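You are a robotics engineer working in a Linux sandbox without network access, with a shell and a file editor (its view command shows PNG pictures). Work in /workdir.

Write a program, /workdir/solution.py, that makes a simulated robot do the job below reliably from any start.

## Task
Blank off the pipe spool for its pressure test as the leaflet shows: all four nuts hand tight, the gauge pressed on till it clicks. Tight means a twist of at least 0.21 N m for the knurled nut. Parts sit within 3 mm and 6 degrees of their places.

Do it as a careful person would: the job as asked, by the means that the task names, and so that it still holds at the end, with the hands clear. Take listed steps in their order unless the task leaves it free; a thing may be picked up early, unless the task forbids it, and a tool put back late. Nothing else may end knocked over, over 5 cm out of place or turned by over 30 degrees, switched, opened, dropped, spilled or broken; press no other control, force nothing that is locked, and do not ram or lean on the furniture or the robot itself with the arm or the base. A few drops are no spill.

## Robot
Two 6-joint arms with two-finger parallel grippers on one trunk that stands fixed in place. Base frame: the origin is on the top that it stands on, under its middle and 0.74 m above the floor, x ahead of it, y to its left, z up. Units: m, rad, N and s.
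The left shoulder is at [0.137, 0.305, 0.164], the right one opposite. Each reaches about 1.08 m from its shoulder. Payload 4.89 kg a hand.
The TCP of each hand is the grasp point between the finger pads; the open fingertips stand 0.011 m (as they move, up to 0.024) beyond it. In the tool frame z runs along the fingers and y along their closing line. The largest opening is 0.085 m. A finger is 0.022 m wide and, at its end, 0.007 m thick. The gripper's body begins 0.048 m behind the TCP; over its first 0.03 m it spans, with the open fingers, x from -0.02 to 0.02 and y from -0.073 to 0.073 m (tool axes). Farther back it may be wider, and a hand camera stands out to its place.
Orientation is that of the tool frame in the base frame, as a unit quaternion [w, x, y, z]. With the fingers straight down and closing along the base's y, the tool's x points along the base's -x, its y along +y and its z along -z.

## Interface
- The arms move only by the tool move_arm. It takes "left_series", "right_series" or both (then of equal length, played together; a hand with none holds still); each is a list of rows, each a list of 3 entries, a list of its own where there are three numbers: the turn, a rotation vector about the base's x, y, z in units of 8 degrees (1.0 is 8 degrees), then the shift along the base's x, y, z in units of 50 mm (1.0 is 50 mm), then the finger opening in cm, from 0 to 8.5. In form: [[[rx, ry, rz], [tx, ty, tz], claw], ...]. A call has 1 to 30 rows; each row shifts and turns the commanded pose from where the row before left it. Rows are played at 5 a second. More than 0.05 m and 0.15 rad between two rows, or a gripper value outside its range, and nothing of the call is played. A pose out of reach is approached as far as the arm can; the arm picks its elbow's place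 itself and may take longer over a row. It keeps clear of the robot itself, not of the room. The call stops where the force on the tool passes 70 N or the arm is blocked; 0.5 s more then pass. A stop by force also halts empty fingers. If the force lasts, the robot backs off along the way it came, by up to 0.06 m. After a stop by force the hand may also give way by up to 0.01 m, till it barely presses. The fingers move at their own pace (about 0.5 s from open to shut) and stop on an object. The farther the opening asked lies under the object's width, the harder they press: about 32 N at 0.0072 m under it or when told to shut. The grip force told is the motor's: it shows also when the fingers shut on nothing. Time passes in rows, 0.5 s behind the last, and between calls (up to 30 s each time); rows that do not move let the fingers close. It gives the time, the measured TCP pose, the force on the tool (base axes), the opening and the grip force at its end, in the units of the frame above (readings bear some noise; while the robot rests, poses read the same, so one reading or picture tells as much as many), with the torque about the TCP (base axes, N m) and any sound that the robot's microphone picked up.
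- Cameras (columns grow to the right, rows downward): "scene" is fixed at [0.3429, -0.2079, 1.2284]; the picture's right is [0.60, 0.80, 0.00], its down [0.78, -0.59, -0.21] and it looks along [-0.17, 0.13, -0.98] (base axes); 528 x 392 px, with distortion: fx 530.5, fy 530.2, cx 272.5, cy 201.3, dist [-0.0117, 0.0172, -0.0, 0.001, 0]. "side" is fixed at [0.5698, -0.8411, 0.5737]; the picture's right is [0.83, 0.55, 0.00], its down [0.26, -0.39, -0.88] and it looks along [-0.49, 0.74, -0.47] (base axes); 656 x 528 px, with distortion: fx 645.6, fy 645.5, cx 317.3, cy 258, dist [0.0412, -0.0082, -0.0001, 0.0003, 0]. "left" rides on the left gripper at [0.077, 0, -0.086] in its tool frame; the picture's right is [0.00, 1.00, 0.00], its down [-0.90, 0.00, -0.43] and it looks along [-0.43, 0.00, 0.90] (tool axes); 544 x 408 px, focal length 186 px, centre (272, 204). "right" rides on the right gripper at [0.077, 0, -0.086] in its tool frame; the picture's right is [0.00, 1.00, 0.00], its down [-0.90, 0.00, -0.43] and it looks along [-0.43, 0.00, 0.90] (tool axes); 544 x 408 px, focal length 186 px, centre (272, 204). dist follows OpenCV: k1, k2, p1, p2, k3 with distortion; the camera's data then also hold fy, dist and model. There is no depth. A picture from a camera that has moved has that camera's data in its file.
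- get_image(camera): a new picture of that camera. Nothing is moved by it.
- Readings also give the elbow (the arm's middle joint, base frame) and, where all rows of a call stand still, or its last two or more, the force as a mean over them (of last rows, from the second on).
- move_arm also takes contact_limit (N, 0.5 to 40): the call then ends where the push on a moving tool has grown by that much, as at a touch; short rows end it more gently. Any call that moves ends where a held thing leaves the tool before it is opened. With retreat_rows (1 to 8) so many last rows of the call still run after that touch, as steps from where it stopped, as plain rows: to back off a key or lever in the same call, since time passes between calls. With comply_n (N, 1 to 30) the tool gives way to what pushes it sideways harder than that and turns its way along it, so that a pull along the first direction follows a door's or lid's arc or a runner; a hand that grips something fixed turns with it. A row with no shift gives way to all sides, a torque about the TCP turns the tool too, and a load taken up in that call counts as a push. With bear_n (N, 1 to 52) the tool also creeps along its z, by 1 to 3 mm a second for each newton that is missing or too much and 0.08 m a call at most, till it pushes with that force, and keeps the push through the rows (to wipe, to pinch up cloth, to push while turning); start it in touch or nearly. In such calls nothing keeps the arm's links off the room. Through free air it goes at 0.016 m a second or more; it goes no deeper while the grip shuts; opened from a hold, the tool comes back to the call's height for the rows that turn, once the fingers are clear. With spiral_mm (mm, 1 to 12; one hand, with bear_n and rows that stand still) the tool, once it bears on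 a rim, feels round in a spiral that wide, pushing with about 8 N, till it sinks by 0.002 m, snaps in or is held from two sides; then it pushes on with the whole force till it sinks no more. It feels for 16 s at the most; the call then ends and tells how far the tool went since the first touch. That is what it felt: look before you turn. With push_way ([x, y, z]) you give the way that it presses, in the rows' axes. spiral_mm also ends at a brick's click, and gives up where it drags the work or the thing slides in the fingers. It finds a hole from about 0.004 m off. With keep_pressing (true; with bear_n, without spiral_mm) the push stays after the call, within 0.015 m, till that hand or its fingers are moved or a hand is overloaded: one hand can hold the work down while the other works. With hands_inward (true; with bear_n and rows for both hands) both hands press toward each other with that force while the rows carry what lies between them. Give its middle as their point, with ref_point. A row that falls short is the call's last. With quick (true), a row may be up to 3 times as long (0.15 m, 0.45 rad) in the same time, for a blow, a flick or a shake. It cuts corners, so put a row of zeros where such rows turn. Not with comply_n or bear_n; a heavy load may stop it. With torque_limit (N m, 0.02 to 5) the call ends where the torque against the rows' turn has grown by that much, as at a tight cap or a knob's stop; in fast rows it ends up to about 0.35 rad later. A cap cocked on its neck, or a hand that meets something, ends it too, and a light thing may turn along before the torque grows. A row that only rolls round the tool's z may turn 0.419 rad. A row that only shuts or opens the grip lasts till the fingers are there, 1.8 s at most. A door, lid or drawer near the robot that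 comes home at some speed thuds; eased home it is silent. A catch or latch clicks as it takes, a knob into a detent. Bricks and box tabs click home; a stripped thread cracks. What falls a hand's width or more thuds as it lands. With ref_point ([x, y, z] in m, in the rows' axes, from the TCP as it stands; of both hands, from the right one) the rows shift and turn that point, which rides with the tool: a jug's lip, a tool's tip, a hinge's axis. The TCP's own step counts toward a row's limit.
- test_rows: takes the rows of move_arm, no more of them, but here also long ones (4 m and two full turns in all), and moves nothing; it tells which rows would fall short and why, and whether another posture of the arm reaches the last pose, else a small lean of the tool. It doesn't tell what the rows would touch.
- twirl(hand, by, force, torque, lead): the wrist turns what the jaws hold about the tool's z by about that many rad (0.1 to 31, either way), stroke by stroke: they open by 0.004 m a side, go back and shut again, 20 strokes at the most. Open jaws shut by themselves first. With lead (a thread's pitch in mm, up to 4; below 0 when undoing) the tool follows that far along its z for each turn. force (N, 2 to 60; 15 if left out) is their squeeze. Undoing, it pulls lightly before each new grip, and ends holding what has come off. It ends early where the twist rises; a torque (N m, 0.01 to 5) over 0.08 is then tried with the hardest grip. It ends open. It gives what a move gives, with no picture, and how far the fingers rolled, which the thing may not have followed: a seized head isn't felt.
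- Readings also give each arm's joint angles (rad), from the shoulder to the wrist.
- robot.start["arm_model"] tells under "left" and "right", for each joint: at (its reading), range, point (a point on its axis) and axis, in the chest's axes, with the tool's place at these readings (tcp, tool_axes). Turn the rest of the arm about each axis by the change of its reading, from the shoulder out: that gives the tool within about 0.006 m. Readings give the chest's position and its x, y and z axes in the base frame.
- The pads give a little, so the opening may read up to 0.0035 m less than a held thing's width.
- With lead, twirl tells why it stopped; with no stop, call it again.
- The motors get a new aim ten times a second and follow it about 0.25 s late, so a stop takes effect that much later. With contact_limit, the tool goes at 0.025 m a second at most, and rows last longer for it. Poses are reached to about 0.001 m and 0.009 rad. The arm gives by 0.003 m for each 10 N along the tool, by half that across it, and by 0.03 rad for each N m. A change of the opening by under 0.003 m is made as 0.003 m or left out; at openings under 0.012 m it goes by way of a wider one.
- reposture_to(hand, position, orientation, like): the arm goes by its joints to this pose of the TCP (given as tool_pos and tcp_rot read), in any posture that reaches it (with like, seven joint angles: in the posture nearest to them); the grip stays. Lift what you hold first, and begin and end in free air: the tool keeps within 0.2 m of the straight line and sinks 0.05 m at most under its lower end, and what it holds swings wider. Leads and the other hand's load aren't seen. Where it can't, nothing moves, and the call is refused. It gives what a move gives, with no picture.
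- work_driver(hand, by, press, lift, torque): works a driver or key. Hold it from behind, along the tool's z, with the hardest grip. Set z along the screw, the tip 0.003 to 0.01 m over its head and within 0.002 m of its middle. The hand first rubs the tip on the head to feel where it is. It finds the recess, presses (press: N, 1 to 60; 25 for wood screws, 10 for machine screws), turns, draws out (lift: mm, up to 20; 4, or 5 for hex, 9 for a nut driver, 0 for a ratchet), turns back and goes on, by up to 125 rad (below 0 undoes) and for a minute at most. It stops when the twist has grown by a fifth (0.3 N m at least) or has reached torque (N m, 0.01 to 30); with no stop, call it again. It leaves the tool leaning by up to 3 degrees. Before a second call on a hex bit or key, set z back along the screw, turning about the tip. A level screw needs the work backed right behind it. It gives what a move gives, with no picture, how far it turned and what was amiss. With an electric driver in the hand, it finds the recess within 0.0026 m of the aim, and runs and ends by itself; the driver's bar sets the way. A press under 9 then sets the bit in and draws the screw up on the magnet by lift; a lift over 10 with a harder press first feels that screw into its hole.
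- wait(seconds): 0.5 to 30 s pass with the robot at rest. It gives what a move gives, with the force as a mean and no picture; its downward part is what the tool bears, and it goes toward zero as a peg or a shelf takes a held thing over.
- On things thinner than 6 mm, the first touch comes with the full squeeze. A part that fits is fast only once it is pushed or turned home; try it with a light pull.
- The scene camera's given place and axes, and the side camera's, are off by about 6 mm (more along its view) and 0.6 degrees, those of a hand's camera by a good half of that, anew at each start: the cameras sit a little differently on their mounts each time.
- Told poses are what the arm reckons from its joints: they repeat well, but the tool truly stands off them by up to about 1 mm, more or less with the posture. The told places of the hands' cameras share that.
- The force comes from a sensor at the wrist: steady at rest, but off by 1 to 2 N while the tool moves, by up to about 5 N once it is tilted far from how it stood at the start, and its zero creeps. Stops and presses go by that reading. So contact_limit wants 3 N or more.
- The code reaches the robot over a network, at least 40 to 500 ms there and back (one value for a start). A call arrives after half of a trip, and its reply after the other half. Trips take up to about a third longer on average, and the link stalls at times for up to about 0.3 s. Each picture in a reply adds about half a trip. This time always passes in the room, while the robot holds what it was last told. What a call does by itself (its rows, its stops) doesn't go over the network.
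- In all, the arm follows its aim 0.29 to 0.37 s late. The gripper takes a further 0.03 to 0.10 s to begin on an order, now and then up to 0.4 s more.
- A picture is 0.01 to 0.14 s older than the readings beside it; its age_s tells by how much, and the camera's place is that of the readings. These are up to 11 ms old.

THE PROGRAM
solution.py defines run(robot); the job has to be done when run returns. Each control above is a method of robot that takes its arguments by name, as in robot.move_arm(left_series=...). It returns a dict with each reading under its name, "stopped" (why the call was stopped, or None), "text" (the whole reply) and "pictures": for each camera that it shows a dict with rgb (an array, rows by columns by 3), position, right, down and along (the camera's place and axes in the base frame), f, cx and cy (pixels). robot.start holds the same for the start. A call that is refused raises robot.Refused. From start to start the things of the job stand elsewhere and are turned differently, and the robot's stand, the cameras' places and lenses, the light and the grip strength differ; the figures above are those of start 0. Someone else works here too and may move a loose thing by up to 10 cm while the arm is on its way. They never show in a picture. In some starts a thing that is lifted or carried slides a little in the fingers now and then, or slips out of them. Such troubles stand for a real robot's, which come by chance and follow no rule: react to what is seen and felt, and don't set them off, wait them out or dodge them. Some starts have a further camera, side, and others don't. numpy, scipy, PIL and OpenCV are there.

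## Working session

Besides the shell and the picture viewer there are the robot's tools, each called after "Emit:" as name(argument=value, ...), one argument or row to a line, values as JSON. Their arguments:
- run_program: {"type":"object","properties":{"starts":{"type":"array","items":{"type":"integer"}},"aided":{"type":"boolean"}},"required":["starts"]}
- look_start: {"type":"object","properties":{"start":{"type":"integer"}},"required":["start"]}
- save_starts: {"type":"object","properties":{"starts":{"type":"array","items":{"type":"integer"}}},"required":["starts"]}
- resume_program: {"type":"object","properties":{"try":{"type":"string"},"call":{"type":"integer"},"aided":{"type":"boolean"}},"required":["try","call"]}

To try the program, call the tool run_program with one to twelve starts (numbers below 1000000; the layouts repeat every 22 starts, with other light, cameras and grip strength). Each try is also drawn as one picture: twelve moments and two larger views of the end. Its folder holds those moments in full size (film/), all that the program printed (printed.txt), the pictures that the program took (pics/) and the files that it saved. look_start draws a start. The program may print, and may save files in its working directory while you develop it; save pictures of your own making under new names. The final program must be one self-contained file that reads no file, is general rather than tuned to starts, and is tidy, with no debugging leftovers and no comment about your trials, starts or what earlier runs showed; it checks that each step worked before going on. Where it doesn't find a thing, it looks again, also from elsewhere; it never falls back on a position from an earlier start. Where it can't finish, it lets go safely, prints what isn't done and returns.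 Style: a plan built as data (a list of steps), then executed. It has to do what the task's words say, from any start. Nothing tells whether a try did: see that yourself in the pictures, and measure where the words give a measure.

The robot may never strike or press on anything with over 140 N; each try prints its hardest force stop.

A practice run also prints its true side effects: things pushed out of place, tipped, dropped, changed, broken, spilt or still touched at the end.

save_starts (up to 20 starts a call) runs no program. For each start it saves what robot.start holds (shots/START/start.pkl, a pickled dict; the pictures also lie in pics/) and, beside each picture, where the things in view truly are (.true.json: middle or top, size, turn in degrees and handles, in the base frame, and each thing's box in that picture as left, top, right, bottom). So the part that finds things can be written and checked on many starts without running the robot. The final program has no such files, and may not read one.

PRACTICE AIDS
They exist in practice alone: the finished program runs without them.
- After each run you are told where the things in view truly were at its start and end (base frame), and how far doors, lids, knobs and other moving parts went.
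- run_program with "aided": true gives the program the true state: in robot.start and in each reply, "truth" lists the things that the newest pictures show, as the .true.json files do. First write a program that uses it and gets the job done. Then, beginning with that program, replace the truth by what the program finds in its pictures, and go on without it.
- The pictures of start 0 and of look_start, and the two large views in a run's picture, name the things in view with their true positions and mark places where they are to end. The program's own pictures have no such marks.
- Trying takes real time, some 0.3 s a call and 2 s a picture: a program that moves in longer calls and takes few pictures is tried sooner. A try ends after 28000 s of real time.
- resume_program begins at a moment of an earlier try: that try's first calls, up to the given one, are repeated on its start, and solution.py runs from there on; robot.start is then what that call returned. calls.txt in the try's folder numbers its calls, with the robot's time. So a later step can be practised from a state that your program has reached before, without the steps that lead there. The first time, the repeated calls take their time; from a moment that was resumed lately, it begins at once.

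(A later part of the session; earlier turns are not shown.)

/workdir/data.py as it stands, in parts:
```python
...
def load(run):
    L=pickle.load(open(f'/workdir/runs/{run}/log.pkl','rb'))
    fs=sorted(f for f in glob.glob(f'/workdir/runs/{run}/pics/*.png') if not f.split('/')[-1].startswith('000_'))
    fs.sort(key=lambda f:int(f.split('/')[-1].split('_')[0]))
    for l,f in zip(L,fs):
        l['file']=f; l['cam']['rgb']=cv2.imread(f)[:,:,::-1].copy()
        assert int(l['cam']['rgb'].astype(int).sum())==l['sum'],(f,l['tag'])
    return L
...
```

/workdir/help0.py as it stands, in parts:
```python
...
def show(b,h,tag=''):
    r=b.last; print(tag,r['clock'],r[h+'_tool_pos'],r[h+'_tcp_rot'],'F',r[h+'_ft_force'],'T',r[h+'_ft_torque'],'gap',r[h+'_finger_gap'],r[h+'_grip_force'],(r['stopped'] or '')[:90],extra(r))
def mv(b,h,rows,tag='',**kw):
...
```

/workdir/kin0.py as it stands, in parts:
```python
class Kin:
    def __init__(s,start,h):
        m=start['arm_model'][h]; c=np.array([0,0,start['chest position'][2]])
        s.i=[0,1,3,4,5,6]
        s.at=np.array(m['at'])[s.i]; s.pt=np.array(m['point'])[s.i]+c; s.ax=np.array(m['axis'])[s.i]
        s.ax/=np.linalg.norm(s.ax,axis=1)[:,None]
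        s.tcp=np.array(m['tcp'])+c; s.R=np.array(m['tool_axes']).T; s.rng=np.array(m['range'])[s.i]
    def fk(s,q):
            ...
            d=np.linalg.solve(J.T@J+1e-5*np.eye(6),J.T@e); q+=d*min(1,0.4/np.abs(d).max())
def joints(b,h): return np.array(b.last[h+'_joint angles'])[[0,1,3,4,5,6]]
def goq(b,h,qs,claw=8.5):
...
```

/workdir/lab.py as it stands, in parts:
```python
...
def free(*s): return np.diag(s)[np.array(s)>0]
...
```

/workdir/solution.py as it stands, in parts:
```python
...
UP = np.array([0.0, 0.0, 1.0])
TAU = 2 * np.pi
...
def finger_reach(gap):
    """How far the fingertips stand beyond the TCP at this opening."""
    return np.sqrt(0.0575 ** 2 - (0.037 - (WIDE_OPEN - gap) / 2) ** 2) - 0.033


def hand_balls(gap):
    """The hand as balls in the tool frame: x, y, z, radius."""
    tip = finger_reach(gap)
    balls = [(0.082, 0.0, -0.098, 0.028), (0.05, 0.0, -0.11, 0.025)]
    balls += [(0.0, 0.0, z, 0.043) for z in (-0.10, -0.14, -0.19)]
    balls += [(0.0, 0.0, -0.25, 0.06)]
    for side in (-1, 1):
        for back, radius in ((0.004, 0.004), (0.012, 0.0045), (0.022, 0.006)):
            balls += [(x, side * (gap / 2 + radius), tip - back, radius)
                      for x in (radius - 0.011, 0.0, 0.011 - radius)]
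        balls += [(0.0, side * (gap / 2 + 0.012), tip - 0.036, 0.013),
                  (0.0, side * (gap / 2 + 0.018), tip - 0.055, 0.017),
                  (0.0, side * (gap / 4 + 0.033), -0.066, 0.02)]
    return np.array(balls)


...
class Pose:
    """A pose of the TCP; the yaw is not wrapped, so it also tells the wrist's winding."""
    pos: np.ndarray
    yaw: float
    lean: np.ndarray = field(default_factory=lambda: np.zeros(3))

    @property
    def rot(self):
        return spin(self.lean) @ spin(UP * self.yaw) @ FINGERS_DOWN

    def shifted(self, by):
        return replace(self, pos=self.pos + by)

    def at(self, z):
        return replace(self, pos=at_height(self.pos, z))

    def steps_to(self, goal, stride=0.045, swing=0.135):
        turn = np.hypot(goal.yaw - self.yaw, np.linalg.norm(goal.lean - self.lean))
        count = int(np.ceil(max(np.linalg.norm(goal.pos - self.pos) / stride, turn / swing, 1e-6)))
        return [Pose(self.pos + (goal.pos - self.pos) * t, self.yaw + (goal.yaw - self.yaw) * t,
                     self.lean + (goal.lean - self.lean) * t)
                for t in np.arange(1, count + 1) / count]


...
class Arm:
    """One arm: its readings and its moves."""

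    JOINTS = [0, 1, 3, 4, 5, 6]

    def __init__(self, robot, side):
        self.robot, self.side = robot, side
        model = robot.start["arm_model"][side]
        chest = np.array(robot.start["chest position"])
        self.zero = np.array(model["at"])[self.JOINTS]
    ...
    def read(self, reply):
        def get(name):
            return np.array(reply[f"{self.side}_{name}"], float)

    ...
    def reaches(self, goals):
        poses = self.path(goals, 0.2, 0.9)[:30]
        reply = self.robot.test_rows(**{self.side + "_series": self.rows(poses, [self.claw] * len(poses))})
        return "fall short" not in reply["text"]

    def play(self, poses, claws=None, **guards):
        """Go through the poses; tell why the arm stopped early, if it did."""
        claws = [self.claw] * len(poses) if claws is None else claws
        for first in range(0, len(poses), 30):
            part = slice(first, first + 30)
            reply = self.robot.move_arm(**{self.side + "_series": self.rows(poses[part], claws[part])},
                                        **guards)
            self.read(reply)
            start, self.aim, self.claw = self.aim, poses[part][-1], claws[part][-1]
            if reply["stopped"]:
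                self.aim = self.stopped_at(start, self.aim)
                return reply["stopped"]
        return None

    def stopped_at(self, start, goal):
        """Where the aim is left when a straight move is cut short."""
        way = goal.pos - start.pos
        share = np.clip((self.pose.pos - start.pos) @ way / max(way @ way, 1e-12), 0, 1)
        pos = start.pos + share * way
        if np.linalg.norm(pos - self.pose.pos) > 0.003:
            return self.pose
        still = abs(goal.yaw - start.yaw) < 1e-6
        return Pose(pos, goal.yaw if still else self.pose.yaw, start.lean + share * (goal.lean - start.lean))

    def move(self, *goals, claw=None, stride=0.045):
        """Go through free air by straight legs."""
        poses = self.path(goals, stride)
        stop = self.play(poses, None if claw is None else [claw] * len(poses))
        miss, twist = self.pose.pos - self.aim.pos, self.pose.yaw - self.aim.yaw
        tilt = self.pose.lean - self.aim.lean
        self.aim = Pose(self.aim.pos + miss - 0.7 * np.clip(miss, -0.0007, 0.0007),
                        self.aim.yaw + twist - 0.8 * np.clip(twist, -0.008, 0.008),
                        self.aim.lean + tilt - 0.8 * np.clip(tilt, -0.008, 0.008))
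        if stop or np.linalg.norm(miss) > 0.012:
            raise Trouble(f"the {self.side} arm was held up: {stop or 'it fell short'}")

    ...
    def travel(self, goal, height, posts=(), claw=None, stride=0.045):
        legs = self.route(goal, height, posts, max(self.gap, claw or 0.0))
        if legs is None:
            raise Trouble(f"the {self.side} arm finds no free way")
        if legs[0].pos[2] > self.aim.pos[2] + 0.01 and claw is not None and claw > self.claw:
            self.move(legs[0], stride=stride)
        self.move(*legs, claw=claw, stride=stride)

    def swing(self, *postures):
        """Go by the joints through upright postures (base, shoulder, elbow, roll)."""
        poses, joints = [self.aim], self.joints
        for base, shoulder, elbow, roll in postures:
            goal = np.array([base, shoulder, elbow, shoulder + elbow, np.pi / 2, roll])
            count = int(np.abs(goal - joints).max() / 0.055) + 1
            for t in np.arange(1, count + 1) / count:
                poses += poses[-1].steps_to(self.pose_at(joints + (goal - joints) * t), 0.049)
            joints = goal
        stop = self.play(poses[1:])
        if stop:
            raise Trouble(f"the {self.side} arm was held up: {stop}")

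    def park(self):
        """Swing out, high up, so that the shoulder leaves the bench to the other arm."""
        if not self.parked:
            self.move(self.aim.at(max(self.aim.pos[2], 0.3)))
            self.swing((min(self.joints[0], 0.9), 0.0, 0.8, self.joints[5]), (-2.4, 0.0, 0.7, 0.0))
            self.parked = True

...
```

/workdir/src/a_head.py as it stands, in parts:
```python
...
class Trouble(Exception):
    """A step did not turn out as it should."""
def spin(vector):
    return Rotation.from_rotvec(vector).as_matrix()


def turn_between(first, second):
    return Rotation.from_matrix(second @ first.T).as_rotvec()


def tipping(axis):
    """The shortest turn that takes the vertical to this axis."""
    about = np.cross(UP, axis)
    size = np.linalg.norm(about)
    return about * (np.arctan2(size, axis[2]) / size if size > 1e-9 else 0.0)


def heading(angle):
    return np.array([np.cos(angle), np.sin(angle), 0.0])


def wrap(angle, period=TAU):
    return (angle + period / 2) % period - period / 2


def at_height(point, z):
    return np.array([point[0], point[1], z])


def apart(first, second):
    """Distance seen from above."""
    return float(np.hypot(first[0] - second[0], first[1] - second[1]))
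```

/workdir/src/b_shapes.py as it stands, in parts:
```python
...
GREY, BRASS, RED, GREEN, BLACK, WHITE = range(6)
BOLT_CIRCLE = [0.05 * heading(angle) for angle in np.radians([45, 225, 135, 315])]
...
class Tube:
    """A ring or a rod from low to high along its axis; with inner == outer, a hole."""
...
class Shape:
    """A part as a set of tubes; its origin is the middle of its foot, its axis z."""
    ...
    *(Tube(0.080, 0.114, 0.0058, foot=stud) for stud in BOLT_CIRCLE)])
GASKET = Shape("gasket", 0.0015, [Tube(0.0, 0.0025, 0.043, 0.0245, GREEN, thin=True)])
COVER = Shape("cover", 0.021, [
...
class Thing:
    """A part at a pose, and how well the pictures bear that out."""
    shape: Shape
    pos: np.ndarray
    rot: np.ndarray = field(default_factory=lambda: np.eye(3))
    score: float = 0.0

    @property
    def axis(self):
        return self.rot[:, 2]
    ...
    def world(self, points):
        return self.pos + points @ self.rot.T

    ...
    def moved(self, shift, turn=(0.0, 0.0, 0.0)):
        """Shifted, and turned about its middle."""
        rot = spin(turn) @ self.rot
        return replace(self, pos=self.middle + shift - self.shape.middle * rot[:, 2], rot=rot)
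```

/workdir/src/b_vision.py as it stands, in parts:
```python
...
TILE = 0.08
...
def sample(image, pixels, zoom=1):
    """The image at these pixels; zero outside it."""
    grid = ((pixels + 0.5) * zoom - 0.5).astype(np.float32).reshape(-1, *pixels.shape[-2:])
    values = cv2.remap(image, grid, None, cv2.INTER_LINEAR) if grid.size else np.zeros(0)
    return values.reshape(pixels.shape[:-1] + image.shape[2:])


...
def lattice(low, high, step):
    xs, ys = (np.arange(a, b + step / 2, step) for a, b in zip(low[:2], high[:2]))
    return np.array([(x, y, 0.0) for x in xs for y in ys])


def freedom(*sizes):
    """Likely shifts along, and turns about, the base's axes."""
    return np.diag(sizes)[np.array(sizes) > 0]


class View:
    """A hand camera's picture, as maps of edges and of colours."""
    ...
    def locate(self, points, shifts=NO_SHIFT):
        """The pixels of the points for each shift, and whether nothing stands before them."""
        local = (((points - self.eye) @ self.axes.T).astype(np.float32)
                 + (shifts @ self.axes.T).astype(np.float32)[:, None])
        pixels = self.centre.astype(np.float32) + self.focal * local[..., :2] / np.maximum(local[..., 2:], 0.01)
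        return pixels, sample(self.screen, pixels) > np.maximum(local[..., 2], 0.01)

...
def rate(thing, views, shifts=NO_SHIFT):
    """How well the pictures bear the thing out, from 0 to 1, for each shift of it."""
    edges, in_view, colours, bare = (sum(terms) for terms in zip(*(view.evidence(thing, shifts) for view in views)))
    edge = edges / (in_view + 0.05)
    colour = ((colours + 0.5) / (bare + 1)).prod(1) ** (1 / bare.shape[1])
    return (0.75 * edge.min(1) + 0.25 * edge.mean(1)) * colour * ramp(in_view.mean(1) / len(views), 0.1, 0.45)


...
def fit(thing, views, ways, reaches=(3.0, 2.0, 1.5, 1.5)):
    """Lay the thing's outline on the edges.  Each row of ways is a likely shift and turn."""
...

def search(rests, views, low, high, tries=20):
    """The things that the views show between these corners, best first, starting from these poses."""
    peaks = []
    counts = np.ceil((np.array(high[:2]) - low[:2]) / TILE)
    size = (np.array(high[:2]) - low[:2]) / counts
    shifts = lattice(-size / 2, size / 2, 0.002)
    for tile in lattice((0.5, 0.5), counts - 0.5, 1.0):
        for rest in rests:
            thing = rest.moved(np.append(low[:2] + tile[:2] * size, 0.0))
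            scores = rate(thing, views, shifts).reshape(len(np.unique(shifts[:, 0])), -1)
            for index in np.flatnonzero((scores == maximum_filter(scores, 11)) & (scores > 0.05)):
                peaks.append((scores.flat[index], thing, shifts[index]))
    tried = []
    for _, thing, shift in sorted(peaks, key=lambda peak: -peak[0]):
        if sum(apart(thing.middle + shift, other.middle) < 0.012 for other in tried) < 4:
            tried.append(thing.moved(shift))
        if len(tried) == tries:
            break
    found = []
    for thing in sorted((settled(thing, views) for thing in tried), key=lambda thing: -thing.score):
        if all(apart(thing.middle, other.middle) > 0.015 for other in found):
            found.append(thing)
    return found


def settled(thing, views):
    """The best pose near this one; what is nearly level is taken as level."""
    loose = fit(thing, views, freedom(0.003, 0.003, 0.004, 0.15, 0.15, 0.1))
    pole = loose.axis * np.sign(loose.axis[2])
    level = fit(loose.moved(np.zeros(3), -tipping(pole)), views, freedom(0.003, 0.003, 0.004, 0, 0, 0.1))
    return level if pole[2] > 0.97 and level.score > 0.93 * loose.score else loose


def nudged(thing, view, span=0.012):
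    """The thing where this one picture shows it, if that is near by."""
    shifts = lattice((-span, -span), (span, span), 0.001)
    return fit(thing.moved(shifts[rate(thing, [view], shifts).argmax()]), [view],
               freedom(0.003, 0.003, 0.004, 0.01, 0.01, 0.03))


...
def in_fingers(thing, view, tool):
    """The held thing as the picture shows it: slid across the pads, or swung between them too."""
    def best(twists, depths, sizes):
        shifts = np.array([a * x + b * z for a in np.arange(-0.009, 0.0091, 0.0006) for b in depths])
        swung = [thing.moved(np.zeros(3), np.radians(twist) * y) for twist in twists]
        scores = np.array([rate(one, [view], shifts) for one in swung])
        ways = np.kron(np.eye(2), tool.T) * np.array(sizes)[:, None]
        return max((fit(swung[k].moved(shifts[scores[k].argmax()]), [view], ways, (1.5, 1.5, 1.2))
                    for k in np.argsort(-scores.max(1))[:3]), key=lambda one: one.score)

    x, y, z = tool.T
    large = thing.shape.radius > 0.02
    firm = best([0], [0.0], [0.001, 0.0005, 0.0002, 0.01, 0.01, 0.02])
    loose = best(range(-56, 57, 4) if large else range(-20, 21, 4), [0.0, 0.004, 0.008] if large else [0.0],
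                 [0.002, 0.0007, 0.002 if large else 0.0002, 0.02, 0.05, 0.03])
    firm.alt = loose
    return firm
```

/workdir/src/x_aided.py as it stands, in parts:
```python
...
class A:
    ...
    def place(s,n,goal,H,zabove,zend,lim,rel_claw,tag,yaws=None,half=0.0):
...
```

```bash
cd /workdir && cp -r src src_old && python - <<'E'
import re
p='src/b_shapes.py'; s=open(p).read()
s=s.replace('''GASKET = Shape(''','''COVERED_SPOOL = Shape("spool", 0.096, [
    Tube(0.084, 0.096, 0.065, tint=RED), Tube(0.096, 0.1135, 0.012), Tube(0.1135, 0.130, 0.0057),
    Tube(0.130, 0.130, 0.0024), *(Tube(0.096, 0.114, 0.0058, foot=stud) for stud in BOLT_CIRCLE)])
GASKET = Shape(''',1)
s+='''
    def carried(self, pos, rot):
        """The same thing, were its frame of reference put at this pose."""
        return replace(self, pos=pos + rot @ self.pos, rot=rot @ self.rot)

    def hull(self):
        return self.world(np.concatenate([tube.hull() for tube in self.shape.tubes]))

    def posts(self):
        """The thing as upright obstacles: x, y, radius, top, lean."""
        posts = []
        for tube in self.shape.tubes:
            low, high = np.split(self.world(tube.hull()), 2)
            if abs(self.rot[2] @ tube.axes[2]) > 0.97:
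                posts.append((*(low + high).mean(0)[:2] / 2, tube.outer, max(*low[:, 2], *high[:, 2]), 0.0))
            else:
                posts += [(x, y, 0.002, z, 0.0) for x, y, z in np.concatenate([low, (low + high) / 2, high])]
        return posts
'''
open(p,'w').write(s)

p='src/b_vision.py'; s=open(p).read()
a=s.index('def search('); b=s.index('def nudged(')
s=s[:a]+'''def search(rests, views, low, high, tries=20):
    """The things that the views show between these corners, best first, starting from these poses."""
    peaks = []
    counts = np.ceil((high - low)[:2] / TILE)
    size = (high - low)[:2] / counts
    shifts = lattice(-size / 2, size / 2, 0.002)
    for tile in lattice((0.5, 0.5), counts - 0.5, 1.0):
        for rest in rests:
            thing = rest.moved(low + np.append(tile[:2] * size, 0.0))
            scores = rate(thing, views, shifts).reshape(len(np.unique(shifts[:, 0])), -1)
            for index in np.flatnonzero((scores == maximum_filter(scores, 11)) & (scores > 0.04)):
                peaks.append((scores.flat[index], thing, shifts[index]))
    tried = []
    for _, thing, shift in sorted(peaks, key=lambda peak: -peak[0]):
        if sum(apart(thing.middle + shift, other.middle) < 0.012 for other in tried) < 3 + len(rests) // 8:
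            tried.append(thing.moved(shift))
        if len(tried) == tries:
            break
    return distinct(sorted((settled(thing, views) for thing in tried), key=lambda thing: -thing.score))


def distinct(things):
    """Of things that stand in each other's place, only the first."""
    kept = []
    for thing in things:
        if all(apart(thing.middle, other.middle) > max(0.015, thing.shape.radius) for other in kept):
            kept.append(thing)
    return kept


def settled(thing, views):
    """The best pose near this one; it keeps its height and tilt unless the pictures clearly say otherwise."""
    firm = fit(thing, views, freedom(0.003, 0.003, 0.0003, 0, 0, 0.1))
    loose = fit(thing, views, freedom(0.003, 0.003, 0.004, 0.15, 0.15, 0.1))
    return max(firm, replace(loose, score=0.88 * loose.score), key=lambda one: one.score)


'''+s[b:]
a=s.index('    x, y, z = tool.T')
s=s[:a]+'''    x, y, z = tool.T
    large = thing.shape.radius > 0.02
    firm = best([0], [0.0], [0.0015, 0.0008, 0.0004, 0.012, 0.012, 0.02])
    loose = best(range(-56, 57, 4) if large else range(-20, 21, 4), [0.0, 0.004, 0.008] if large else [0.0],
                 [0.002, 0.0007, 0.002 if large else 0.0002, 0.02, 0.05, 0.03])
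    return loose if loose.score > (1.35 if large else 1.7) * firm.score else firm


def side_nipple(spool, view):
    """For each side of the spool: how plainly a brass nipple shows there."""
    def brass(points, quarter):
        (pixels,), (free,) = view.locate(spool.world(np.array(points) @ spin(UP * quarter * TAU / 4).T))
        return (sample(view.colours[BRASS], pixels) * free).max()

    on = [(x, 0.0, 0.038) for x in (0.057, 0.060, 0.063, 0.066)]
    off = [(0.066, -0.013, 0.038), (0.066, 0.013, 0.038), (0.078, 0.0, 0.038)]
    return np.array([max(0.0, brass(on, quarter) - brass(off, quarter)) ** 2 for quarter in range(4)])
'''
open(p,'w').write(s)
E
cat > src/c_arm.py <<'E'


# ---------------------------------------------------------------- the arms

FINGERS_DOWN = np.diag([-1.0, 1.0, -1.0])
WIDE_OPEN = 0.085
WRIST_RANGE = 2.85
LANE_X, LANE_Y = 0.17, 0.2                # over this lane the hand may turn any way
BAY_X, BAY_FLARE = (-0.05, 0.27), 0.35    # the hand keeps to this funnel where it can
LEVELS = (0.17, 0.205, 0.24, 0.3)         # heights at which the hand travels
NO_LOAD = np.zeros((0, 3))

# The bench and the robot's own trunk as upright obstacles: x, y, radius, top, lean (x for each metre up).
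FIXTURES = [(0.0, 0.0, 9.0, -0.001, 0.0), (0.06, -0.42, 0.088, 0.25, 0.0), (0.06, 0.42, 0.088, 0.25, 0.0),
            (0.019, 0.0, 0.022, 0.75, -0.194), (0.0, 0.0, 0.05, 0.06, 0.0), (0.0, 0.0, 0.032, 0.097, 0.0),
            (0.05, 0.0, 0.029, 0.097, 0.0), (-0.07, 0.0, 0.035, 0.11, 0.0)]


def finger_reach(gap):
    """How far the fingertips stand beyond the TCP at this opening."""
    return np.sqrt(0.0575 ** 2 - (0.037 - (WIDE_OPEN - gap) / 2) ** 2) - 0.033


def hand_balls(gap):
    """The hand as balls in the tool frame: x, y, z, radius."""
    tip = finger_reach(gap)
    balls = [(0.082, 0.0, -0.098, 0.028), (0.05, 0.0, -0.11, 0.025), (0.0, 0.0, -0.25, 0.06)]
    balls += [(0.0, 0.0, z, 0.043) for z in (-0.10, -0.14, -0.19)]
    for side in (-1, 1):
        for back, radius in ((0.004, 0.004), (0.012, 0.0045), (0.022, 0.006)):
            balls += [(x, side * (gap / 2 + radius), tip - back, radius)
                      for x in (radius - 0.011, 0.0, 0.011 - radius)]
        balls += [(0.0, side * (gap / 2 + 0.012), tip - 0.036, 0.013),
                  (0.0, side * (gap / 2 + 0.018), tip - 0.055, 0.017),
                  (0.0, side * (gap / 4 + 0.033), -0.066, 0.02)]
    return np.array(balls)


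def clearance(points, posts):
    """The distance of each point from the nearest obstacle."""
    x, y, z = np.moveaxis(points, -1, 0)[..., None]
    px, py, radius, top, lean = np.array(FIXTURES + list(posts)).T
    beside, above = np.hypot(x - px - lean * z, y - py) - radius, z - top
    return np.where((beside > 0) & (above > 0), np.hypot(beside, above), np.maximum(beside, above)).min(axis=-1)


def crowding(gaps):
    """A cost that grows as distances shrink."""
    return float(np.exp(-np.maximum(gaps, -0.03) / 0.005).sum())


@dataclass
class Pose:
    """A pose of the TCP; the yaw is not wrapped, so it also tells the wrist's winding."""
    pos: np.ndarray
    yaw: float
    lean: np.ndarray = field(default_factory=lambda: np.zeros(3))

    @property
    def rot(self):
        return spin(self.lean) @ spin(UP * self.yaw) @ FINGERS_DOWN

    def shifted(self, by):
        return replace(self, pos=self.pos + by)

    def at(self, z):
        return replace(self, pos=at_height(self.pos, z))

    def steps_to(self, goal, stride=0.045, swing=0.135):
        turn = abs(goal.yaw - self.yaw) + np.linalg.norm(goal.lean - self.lean)
        count = int(np.ceil(max(np.linalg.norm(goal.pos - self.pos) / stride, turn / swing, 1e-6)))
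        return [Pose(self.pos + (goal.pos - self.pos) * t, self.yaw + (goal.yaw - self.yaw) * t,
                     self.lean + (goal.lean - self.lean) * t)
                for t in np.arange(1, count + 1) / count]


class Arm:
    """One arm: its readings and its moves."""

    JOINTS = [0, 1, 3, 4, 5, 6]

    def __init__(self, robot, side):
        self.robot, self.side = robot, side
        model = robot.start["arm_model"][side]
        chest = np.array(robot.start["chest position"])
        self.zero = np.array(model["at"])[self.JOINTS]
        self.pivots = np.array(model["point"])[self.JOINTS] + chest
        axes = np.array(model["axis"])[self.JOINTS]
        self.axes = axes / np.linalg.norm(axes, axis=1)[:, None]
        self.tool = np.array(model["tcp"]) + chest, np.array(model["tool_axes"]).T
        self.sense = np.sign(self.axes[0, 2])
        self.lens = np.zeros(6)         # how its camera sits on the mount
        self.spool = None               # where this arm reckons the spool to be
        self.load = NO_LOAD             # points of what it holds, in the tool frame
        self.claw = WIDE_OPEN
        self.read(robot.start)
        self.aim = self.pose

    def read(self, reply):
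        def get(name):
            return np.array(reply[f"{self.side}_{name}"], float)

        self.text = reply["text"]
        self.joints = get("joint angles")[self.JOINTS]
        self.force, self.torque = get("ft_force"), get("ft_torque")
        self.gap = float(get("finger_gap"))
        rot = Rotation.from_quat(np.roll(get("tcp_rot"), -1)).as_matrix()
        self.pose = self.as_pose(get("tool_pos"), rot, self.joints)

    def look(self):
        picture = self.robot.get_image(camera=self.side)["pictures"][self.side]
        hand = hand_balls(self.gap)
        hand[:, :3] = self.pose.pos + hand[:, :3] @ self.pose.rot.T
        return View(picture, self.lens, hand)

    # Geometry

    def as_pose(self, pos, rot, joints):
        lean = tipping(-rot[:, 2])
        level = spin(-lean) @ rot @ FINGERS_DOWN
        wound = self.sense * (joints[0] - joints[5])
        return Pose(pos, wound + wrap(np.arctan2(level[1, 0], level[0, 0]) - wound), lean)

    def pose_at(self, joints):
        rot, shift = np.eye(3), np.zeros(3)
        for pivot, axis, change in zip(self.pivots, self.axes, joints - self.zero):
            step = spin(axis * change)
            shift, rot = shift + rot @ (pivot - step @ pivot), rot @ step
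        return self.as_pose(rot @ self.tool[0] + shift, rot @ self.tool[1], joints)

    def bearing(self, pos):
        """The way that the arm points when its wrist is over this place."""
        way = pos[:2] - self.pivots[0, :2]
        return np.arctan2(way[1], way[0]) - self.sense * np.arcsin(min(1, 0.134 / np.hypot(*way)))

    def yaws(self, pos, first=0.0, step=0.13):
        """Of the yaws that lie whole steps from the first, those that the wrist allows over this place."""
        low, high = self.bearing(pos) - WRIST_RANGE + 0.1, self.bearing(pos) + WRIST_RANGE - 0.1
        return np.arange(low + (first - low) % step, high, step)

    def wrist(self, pos, rot):
        """The middles of the three housings between the forearm and the hand."""
        last = pos - 0.242 * rot[:, 2]
        across = heading(self.bearing(last) + TAU / 4)
        outward = np.cross(rot[:, 2], across)
        second = last - 0.1 * outward / (np.linalg.norm(outward) + 1e-9)
        return last, second, second - self.sense * 0.127 * across

    def gaps(self, poses, claw, posts):
        """For each part of the hand, its load and the wrist: the least free distance over these poses."""
        hand = hand_balls(claw)
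        carried = np.vstack([hand[:, :3], self.load])
        sizes = np.concatenate([hand[:, 3], np.zeros(len(self.load)), [0.05] * 3])
        points = np.array([np.vstack([pose.pos + carried @ rot.T, *self.wrist(pose.pos, rot)])
                           for pose in poses for rot in [pose.rot]])
        inside = np.minimum(points[..., 0] - BAY_X[0], BAY_X[1] - points[..., 0]) + BAY_FLARE * points[..., 2] - sizes
        return np.minimum(clearance(points, posts) - sizes, np.maximum(inside + 0.01, 0.008 + 0.05 * inside)).min(0)

    def route(self, goal, claw, posts):
        """Up, across (straight or by the lane) and down: the legs, or None if no way is free."""
        def on_lane(pose):
            return replace(pose, pos=np.array([LANE_X, np.clip(pose.pos[1], -LANE_Y, LANE_Y), pose.pos[2]]))

        rated = []
        for level in LEVELS:
            first, last = self.aim.at(max(level, self.aim.pos[2])), goal.at(max(level, goal.pos[2]))
            for legs in ([first, last], [first, on_lane(first), on_lane(last), last]):
                poses = [pose for a, b in zip(legs, legs[1:]) for pose in a.steps_to(b, 0.02, 0.25)]
                gaps = self.gaps(poses, max(claw, self.gap), posts)
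                if gaps.min() > 0 and all(abs(pose.yaw - self.bearing(self.wrist(pose.pos, pose.rot)[0]))
                                          < WRIST_RANGE + 0.1 for pose in poses):
                    rated.append((crowding(gaps) + 0.02 * len(self.path([*legs, goal])), [*legs, goal]))
        return next((legs for _, legs in sorted(rated, key=lambda pair: pair[0])[:4] if self.reaches(legs)), None)

    # Moves

    def rows(self, poses, claws):
        return {self.side + "_series": [[(turn_between(a.rot, b.rot) / np.radians(8)).tolist(),
                                         ((b.pos - a.pos) / 0.05).tolist(), round(100 * float(claw), 3)]
                                        for a, b, claw in zip([self.aim, *poses], poses, claws)]}

    def path(self, goals, stride=0.045, swing=0.135):
        return [pose for a, b in zip([self.aim, *goals], goals) for pose in a.steps_to(b, stride, swing)]

    def reaches(self, goals):
        poses = self.path(goals, 0.2, 0.9)[:30]
        return "fall short" not in self.robot.test_rows(**self.rows(poses, [self.claw] * len(poses)))["text"]

    def play(self, poses, claws=None, **guards):
        """Go through the poses; tell why the arm stopped early, if it did."""
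        claws = [self.claw] * len(poses) if claws is None else claws
        for first in range(0, len(poses), 30):
            part = slice(first, first + 30)
            reply = self.robot.move_arm(**self.rows(poses[part], claws[part]), **guards)
            self.read(reply)
            start, self.aim, self.claw = self.aim, poses[part][-1], claws[part][-1]
            if reply["stopped"]:
                self.aim = self.stopped_at(start, self.aim)
                return reply["stopped"]
        return None

    def stopped_at(self, start, goal):
        """Where the aim is left when a straight move is cut short."""
        way = goal.pos - start.pos
        share = np.clip((self.pose.pos - start.pos) @ way / max(way @ way, 1e-12), 0, 1)
        pos = start.pos + share * way
        if np.linalg.norm(pos - self.pose.pos) > 0.003:
            return self.pose
        still = abs(goal.yaw - start.yaw) < 1e-6
        return Pose(pos, goal.yaw if still else self.pose.yaw, start.lean + share * (goal.lean - start.lean))

    def move(self, *goals, claw=None):
        """Go through free air by straight legs; more slowly with a load."""
        poses = self.path(goals, 0.03 if len(self.load) else 0.045)
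        stop = self.play(poses, None if claw is None else [claw] * len(poses))
        miss, twist = self.pose.pos - self.aim.pos, self.pose.yaw - self.aim.yaw
        tilt = self.pose.lean - self.aim.lean
        self.aim = Pose(self.aim.pos + miss - 0.7 * np.clip(miss, -0.0007, 0.0007),
                        self.aim.yaw + twist - 0.8 * np.clip(twist, -0.008, 0.008),
                        self.aim.lean + tilt - 0.8 * np.clip(tilt, -0.008, 0.008))
        if stop or np.linalg.norm(miss) > 0.012:
            raise Trouble(f"the {self.side} arm was held up: {stop or 'it fell short'}")

    def settle(self, goal):
        """Go to the goal, and take out most of what the arm then misses it by."""
        self.move(goal)
        for _ in range(2):
            miss = at_height(goal.pos - self.pose.pos, 0.0)
            if np.linalg.norm(miss) > 0.0007:
                self.move(self.aim.shifted(0.5 * miss))

    def feel(self, height, limit):
        """Go straight up or down to this height, or until the hand touches; tell whether it did."""
        return bool(self.play(self.aim.steps_to(self.aim.at(height), 0.005), contact_limit=limit))

    def grip(self, claw):
        self.play([self.aim], [claw])

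    def travel(self, goal, claw, posts):
        legs = self.route(goal, claw, posts)
        if legs is None:
            raise Trouble(f"the {self.side} arm finds no free way")
        if legs[0].pos[2] > self.aim.pos[2] + 0.01 and claw > self.claw:
            self.move(legs[0])
        self.move(*legs, claw=claw)

    def lift(self, posts):
        """Up to the lowest travelling height, slanting away from what stands close by."""
        def cost(legs):
            poses = legs[0].steps_to(legs[1], 0.015) + legs[1].steps_to(legs[2], 0.025)
            return crowding(self.gaps(poses[2:], self.gap, posts)) + 10 * apart(legs[0].pos, legs[1].pos)

        clear = self.aim.shifted(0.02 * UP)
        shifts = [np.zeros(3)] + [size * heading(angle) for size in (0.02, 0.04) for angle in np.arange(8) * TAU / 8]
        ways = sorted(([clear, aside, aside.at(max(aside.pos[2], LEVELS[0]))]
                       for shift in shifts for aside in [clear.shifted(shift + 0.04 * UP)]), key=cost)
        self.move(*next((legs for legs in ways[:4] if self.reaches(legs)), [clear.at(ways[0][2].pos[2])]))

    def swing(self, *postures):
        """Go by the joints through upright postures (base, shoulder, elbow, roll)."""
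        poses, joints = [self.aim], self.joints
        for base, shoulder, elbow, roll in postures:
            goal = np.array([base, shoulder, elbow, shoulder + elbow, np.pi / 2, roll])
            count = int(np.abs(goal - joints).max() / 0.055) + 1
            for t in np.arange(1, count + 1) / count:
                poses += poses[-1].steps_to(self.pose_at(joints + (goal - joints) * t), 0.049)
            joints = goal
        stop = self.play(poses[1:])
        if stop:
            raise Trouble(f"the {self.side} arm was held up: {stop}")

    def leave(self):
        """Swing out, high up, so that the shoulder leaves the bench to the other arm."""
        self.move(self.aim.at(max(self.aim.pos[2], 0.3)))
        self.swing((min(self.joints[0], 0.9), 0.0, 0.8, self.joints[5]), (-2.4, 0.0, 0.7, 0.0))

    def enter(self):
        self.swing((0.0, 0.0, 0.9, 0.0), (0.8, 0.0, 1.2, 0.8))
E
grep -h -E "touch" runs/01[67]_*/say.txt | grep -E "nut|touch2" | awk '{print $2,substr($3,1,3),$5}' | sort | uniq -c | head -40
```

```text
      1 touch nut 0.1428
      2 touch nut 0.1429
      2 touch nut 0.143
      2 touch nut 0.1431
      2 touch nut 0.1432
      6 touch nut 0.1433
      4 touch nut 0.1434
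      5 touch nut 0.1435
      2 touch nut 0.1436
      9 touch nut 0.1437
      6 touch nut 0.1438
      3 touch nut 0.1439
      1 touch nut 0.1441
      1 touch nut 0.1442
      1 touch nut 0.1443
      1 touch nut 0.1444
      2 touch nut 0.1494
      1 touch nut 0.1601
      1 touch nut 0.1604
      1 touch2 0.1 -0.
      1 touch2 0.1 -0.1
      1 touch2 0.1 -0.2
      2 touch2 0.1 -0.3
      4 touch2 0.1 -0.4
      5 touch2 0.1 0.
      9 touch2 0.1 0.1
      4 touch2 0.1 0.2
      4 touch2 0.1 0.3
      4 touch2 0.1 0.4
      1 touch2 0.1 0.5
      1 touch2 0.1 0.8
```

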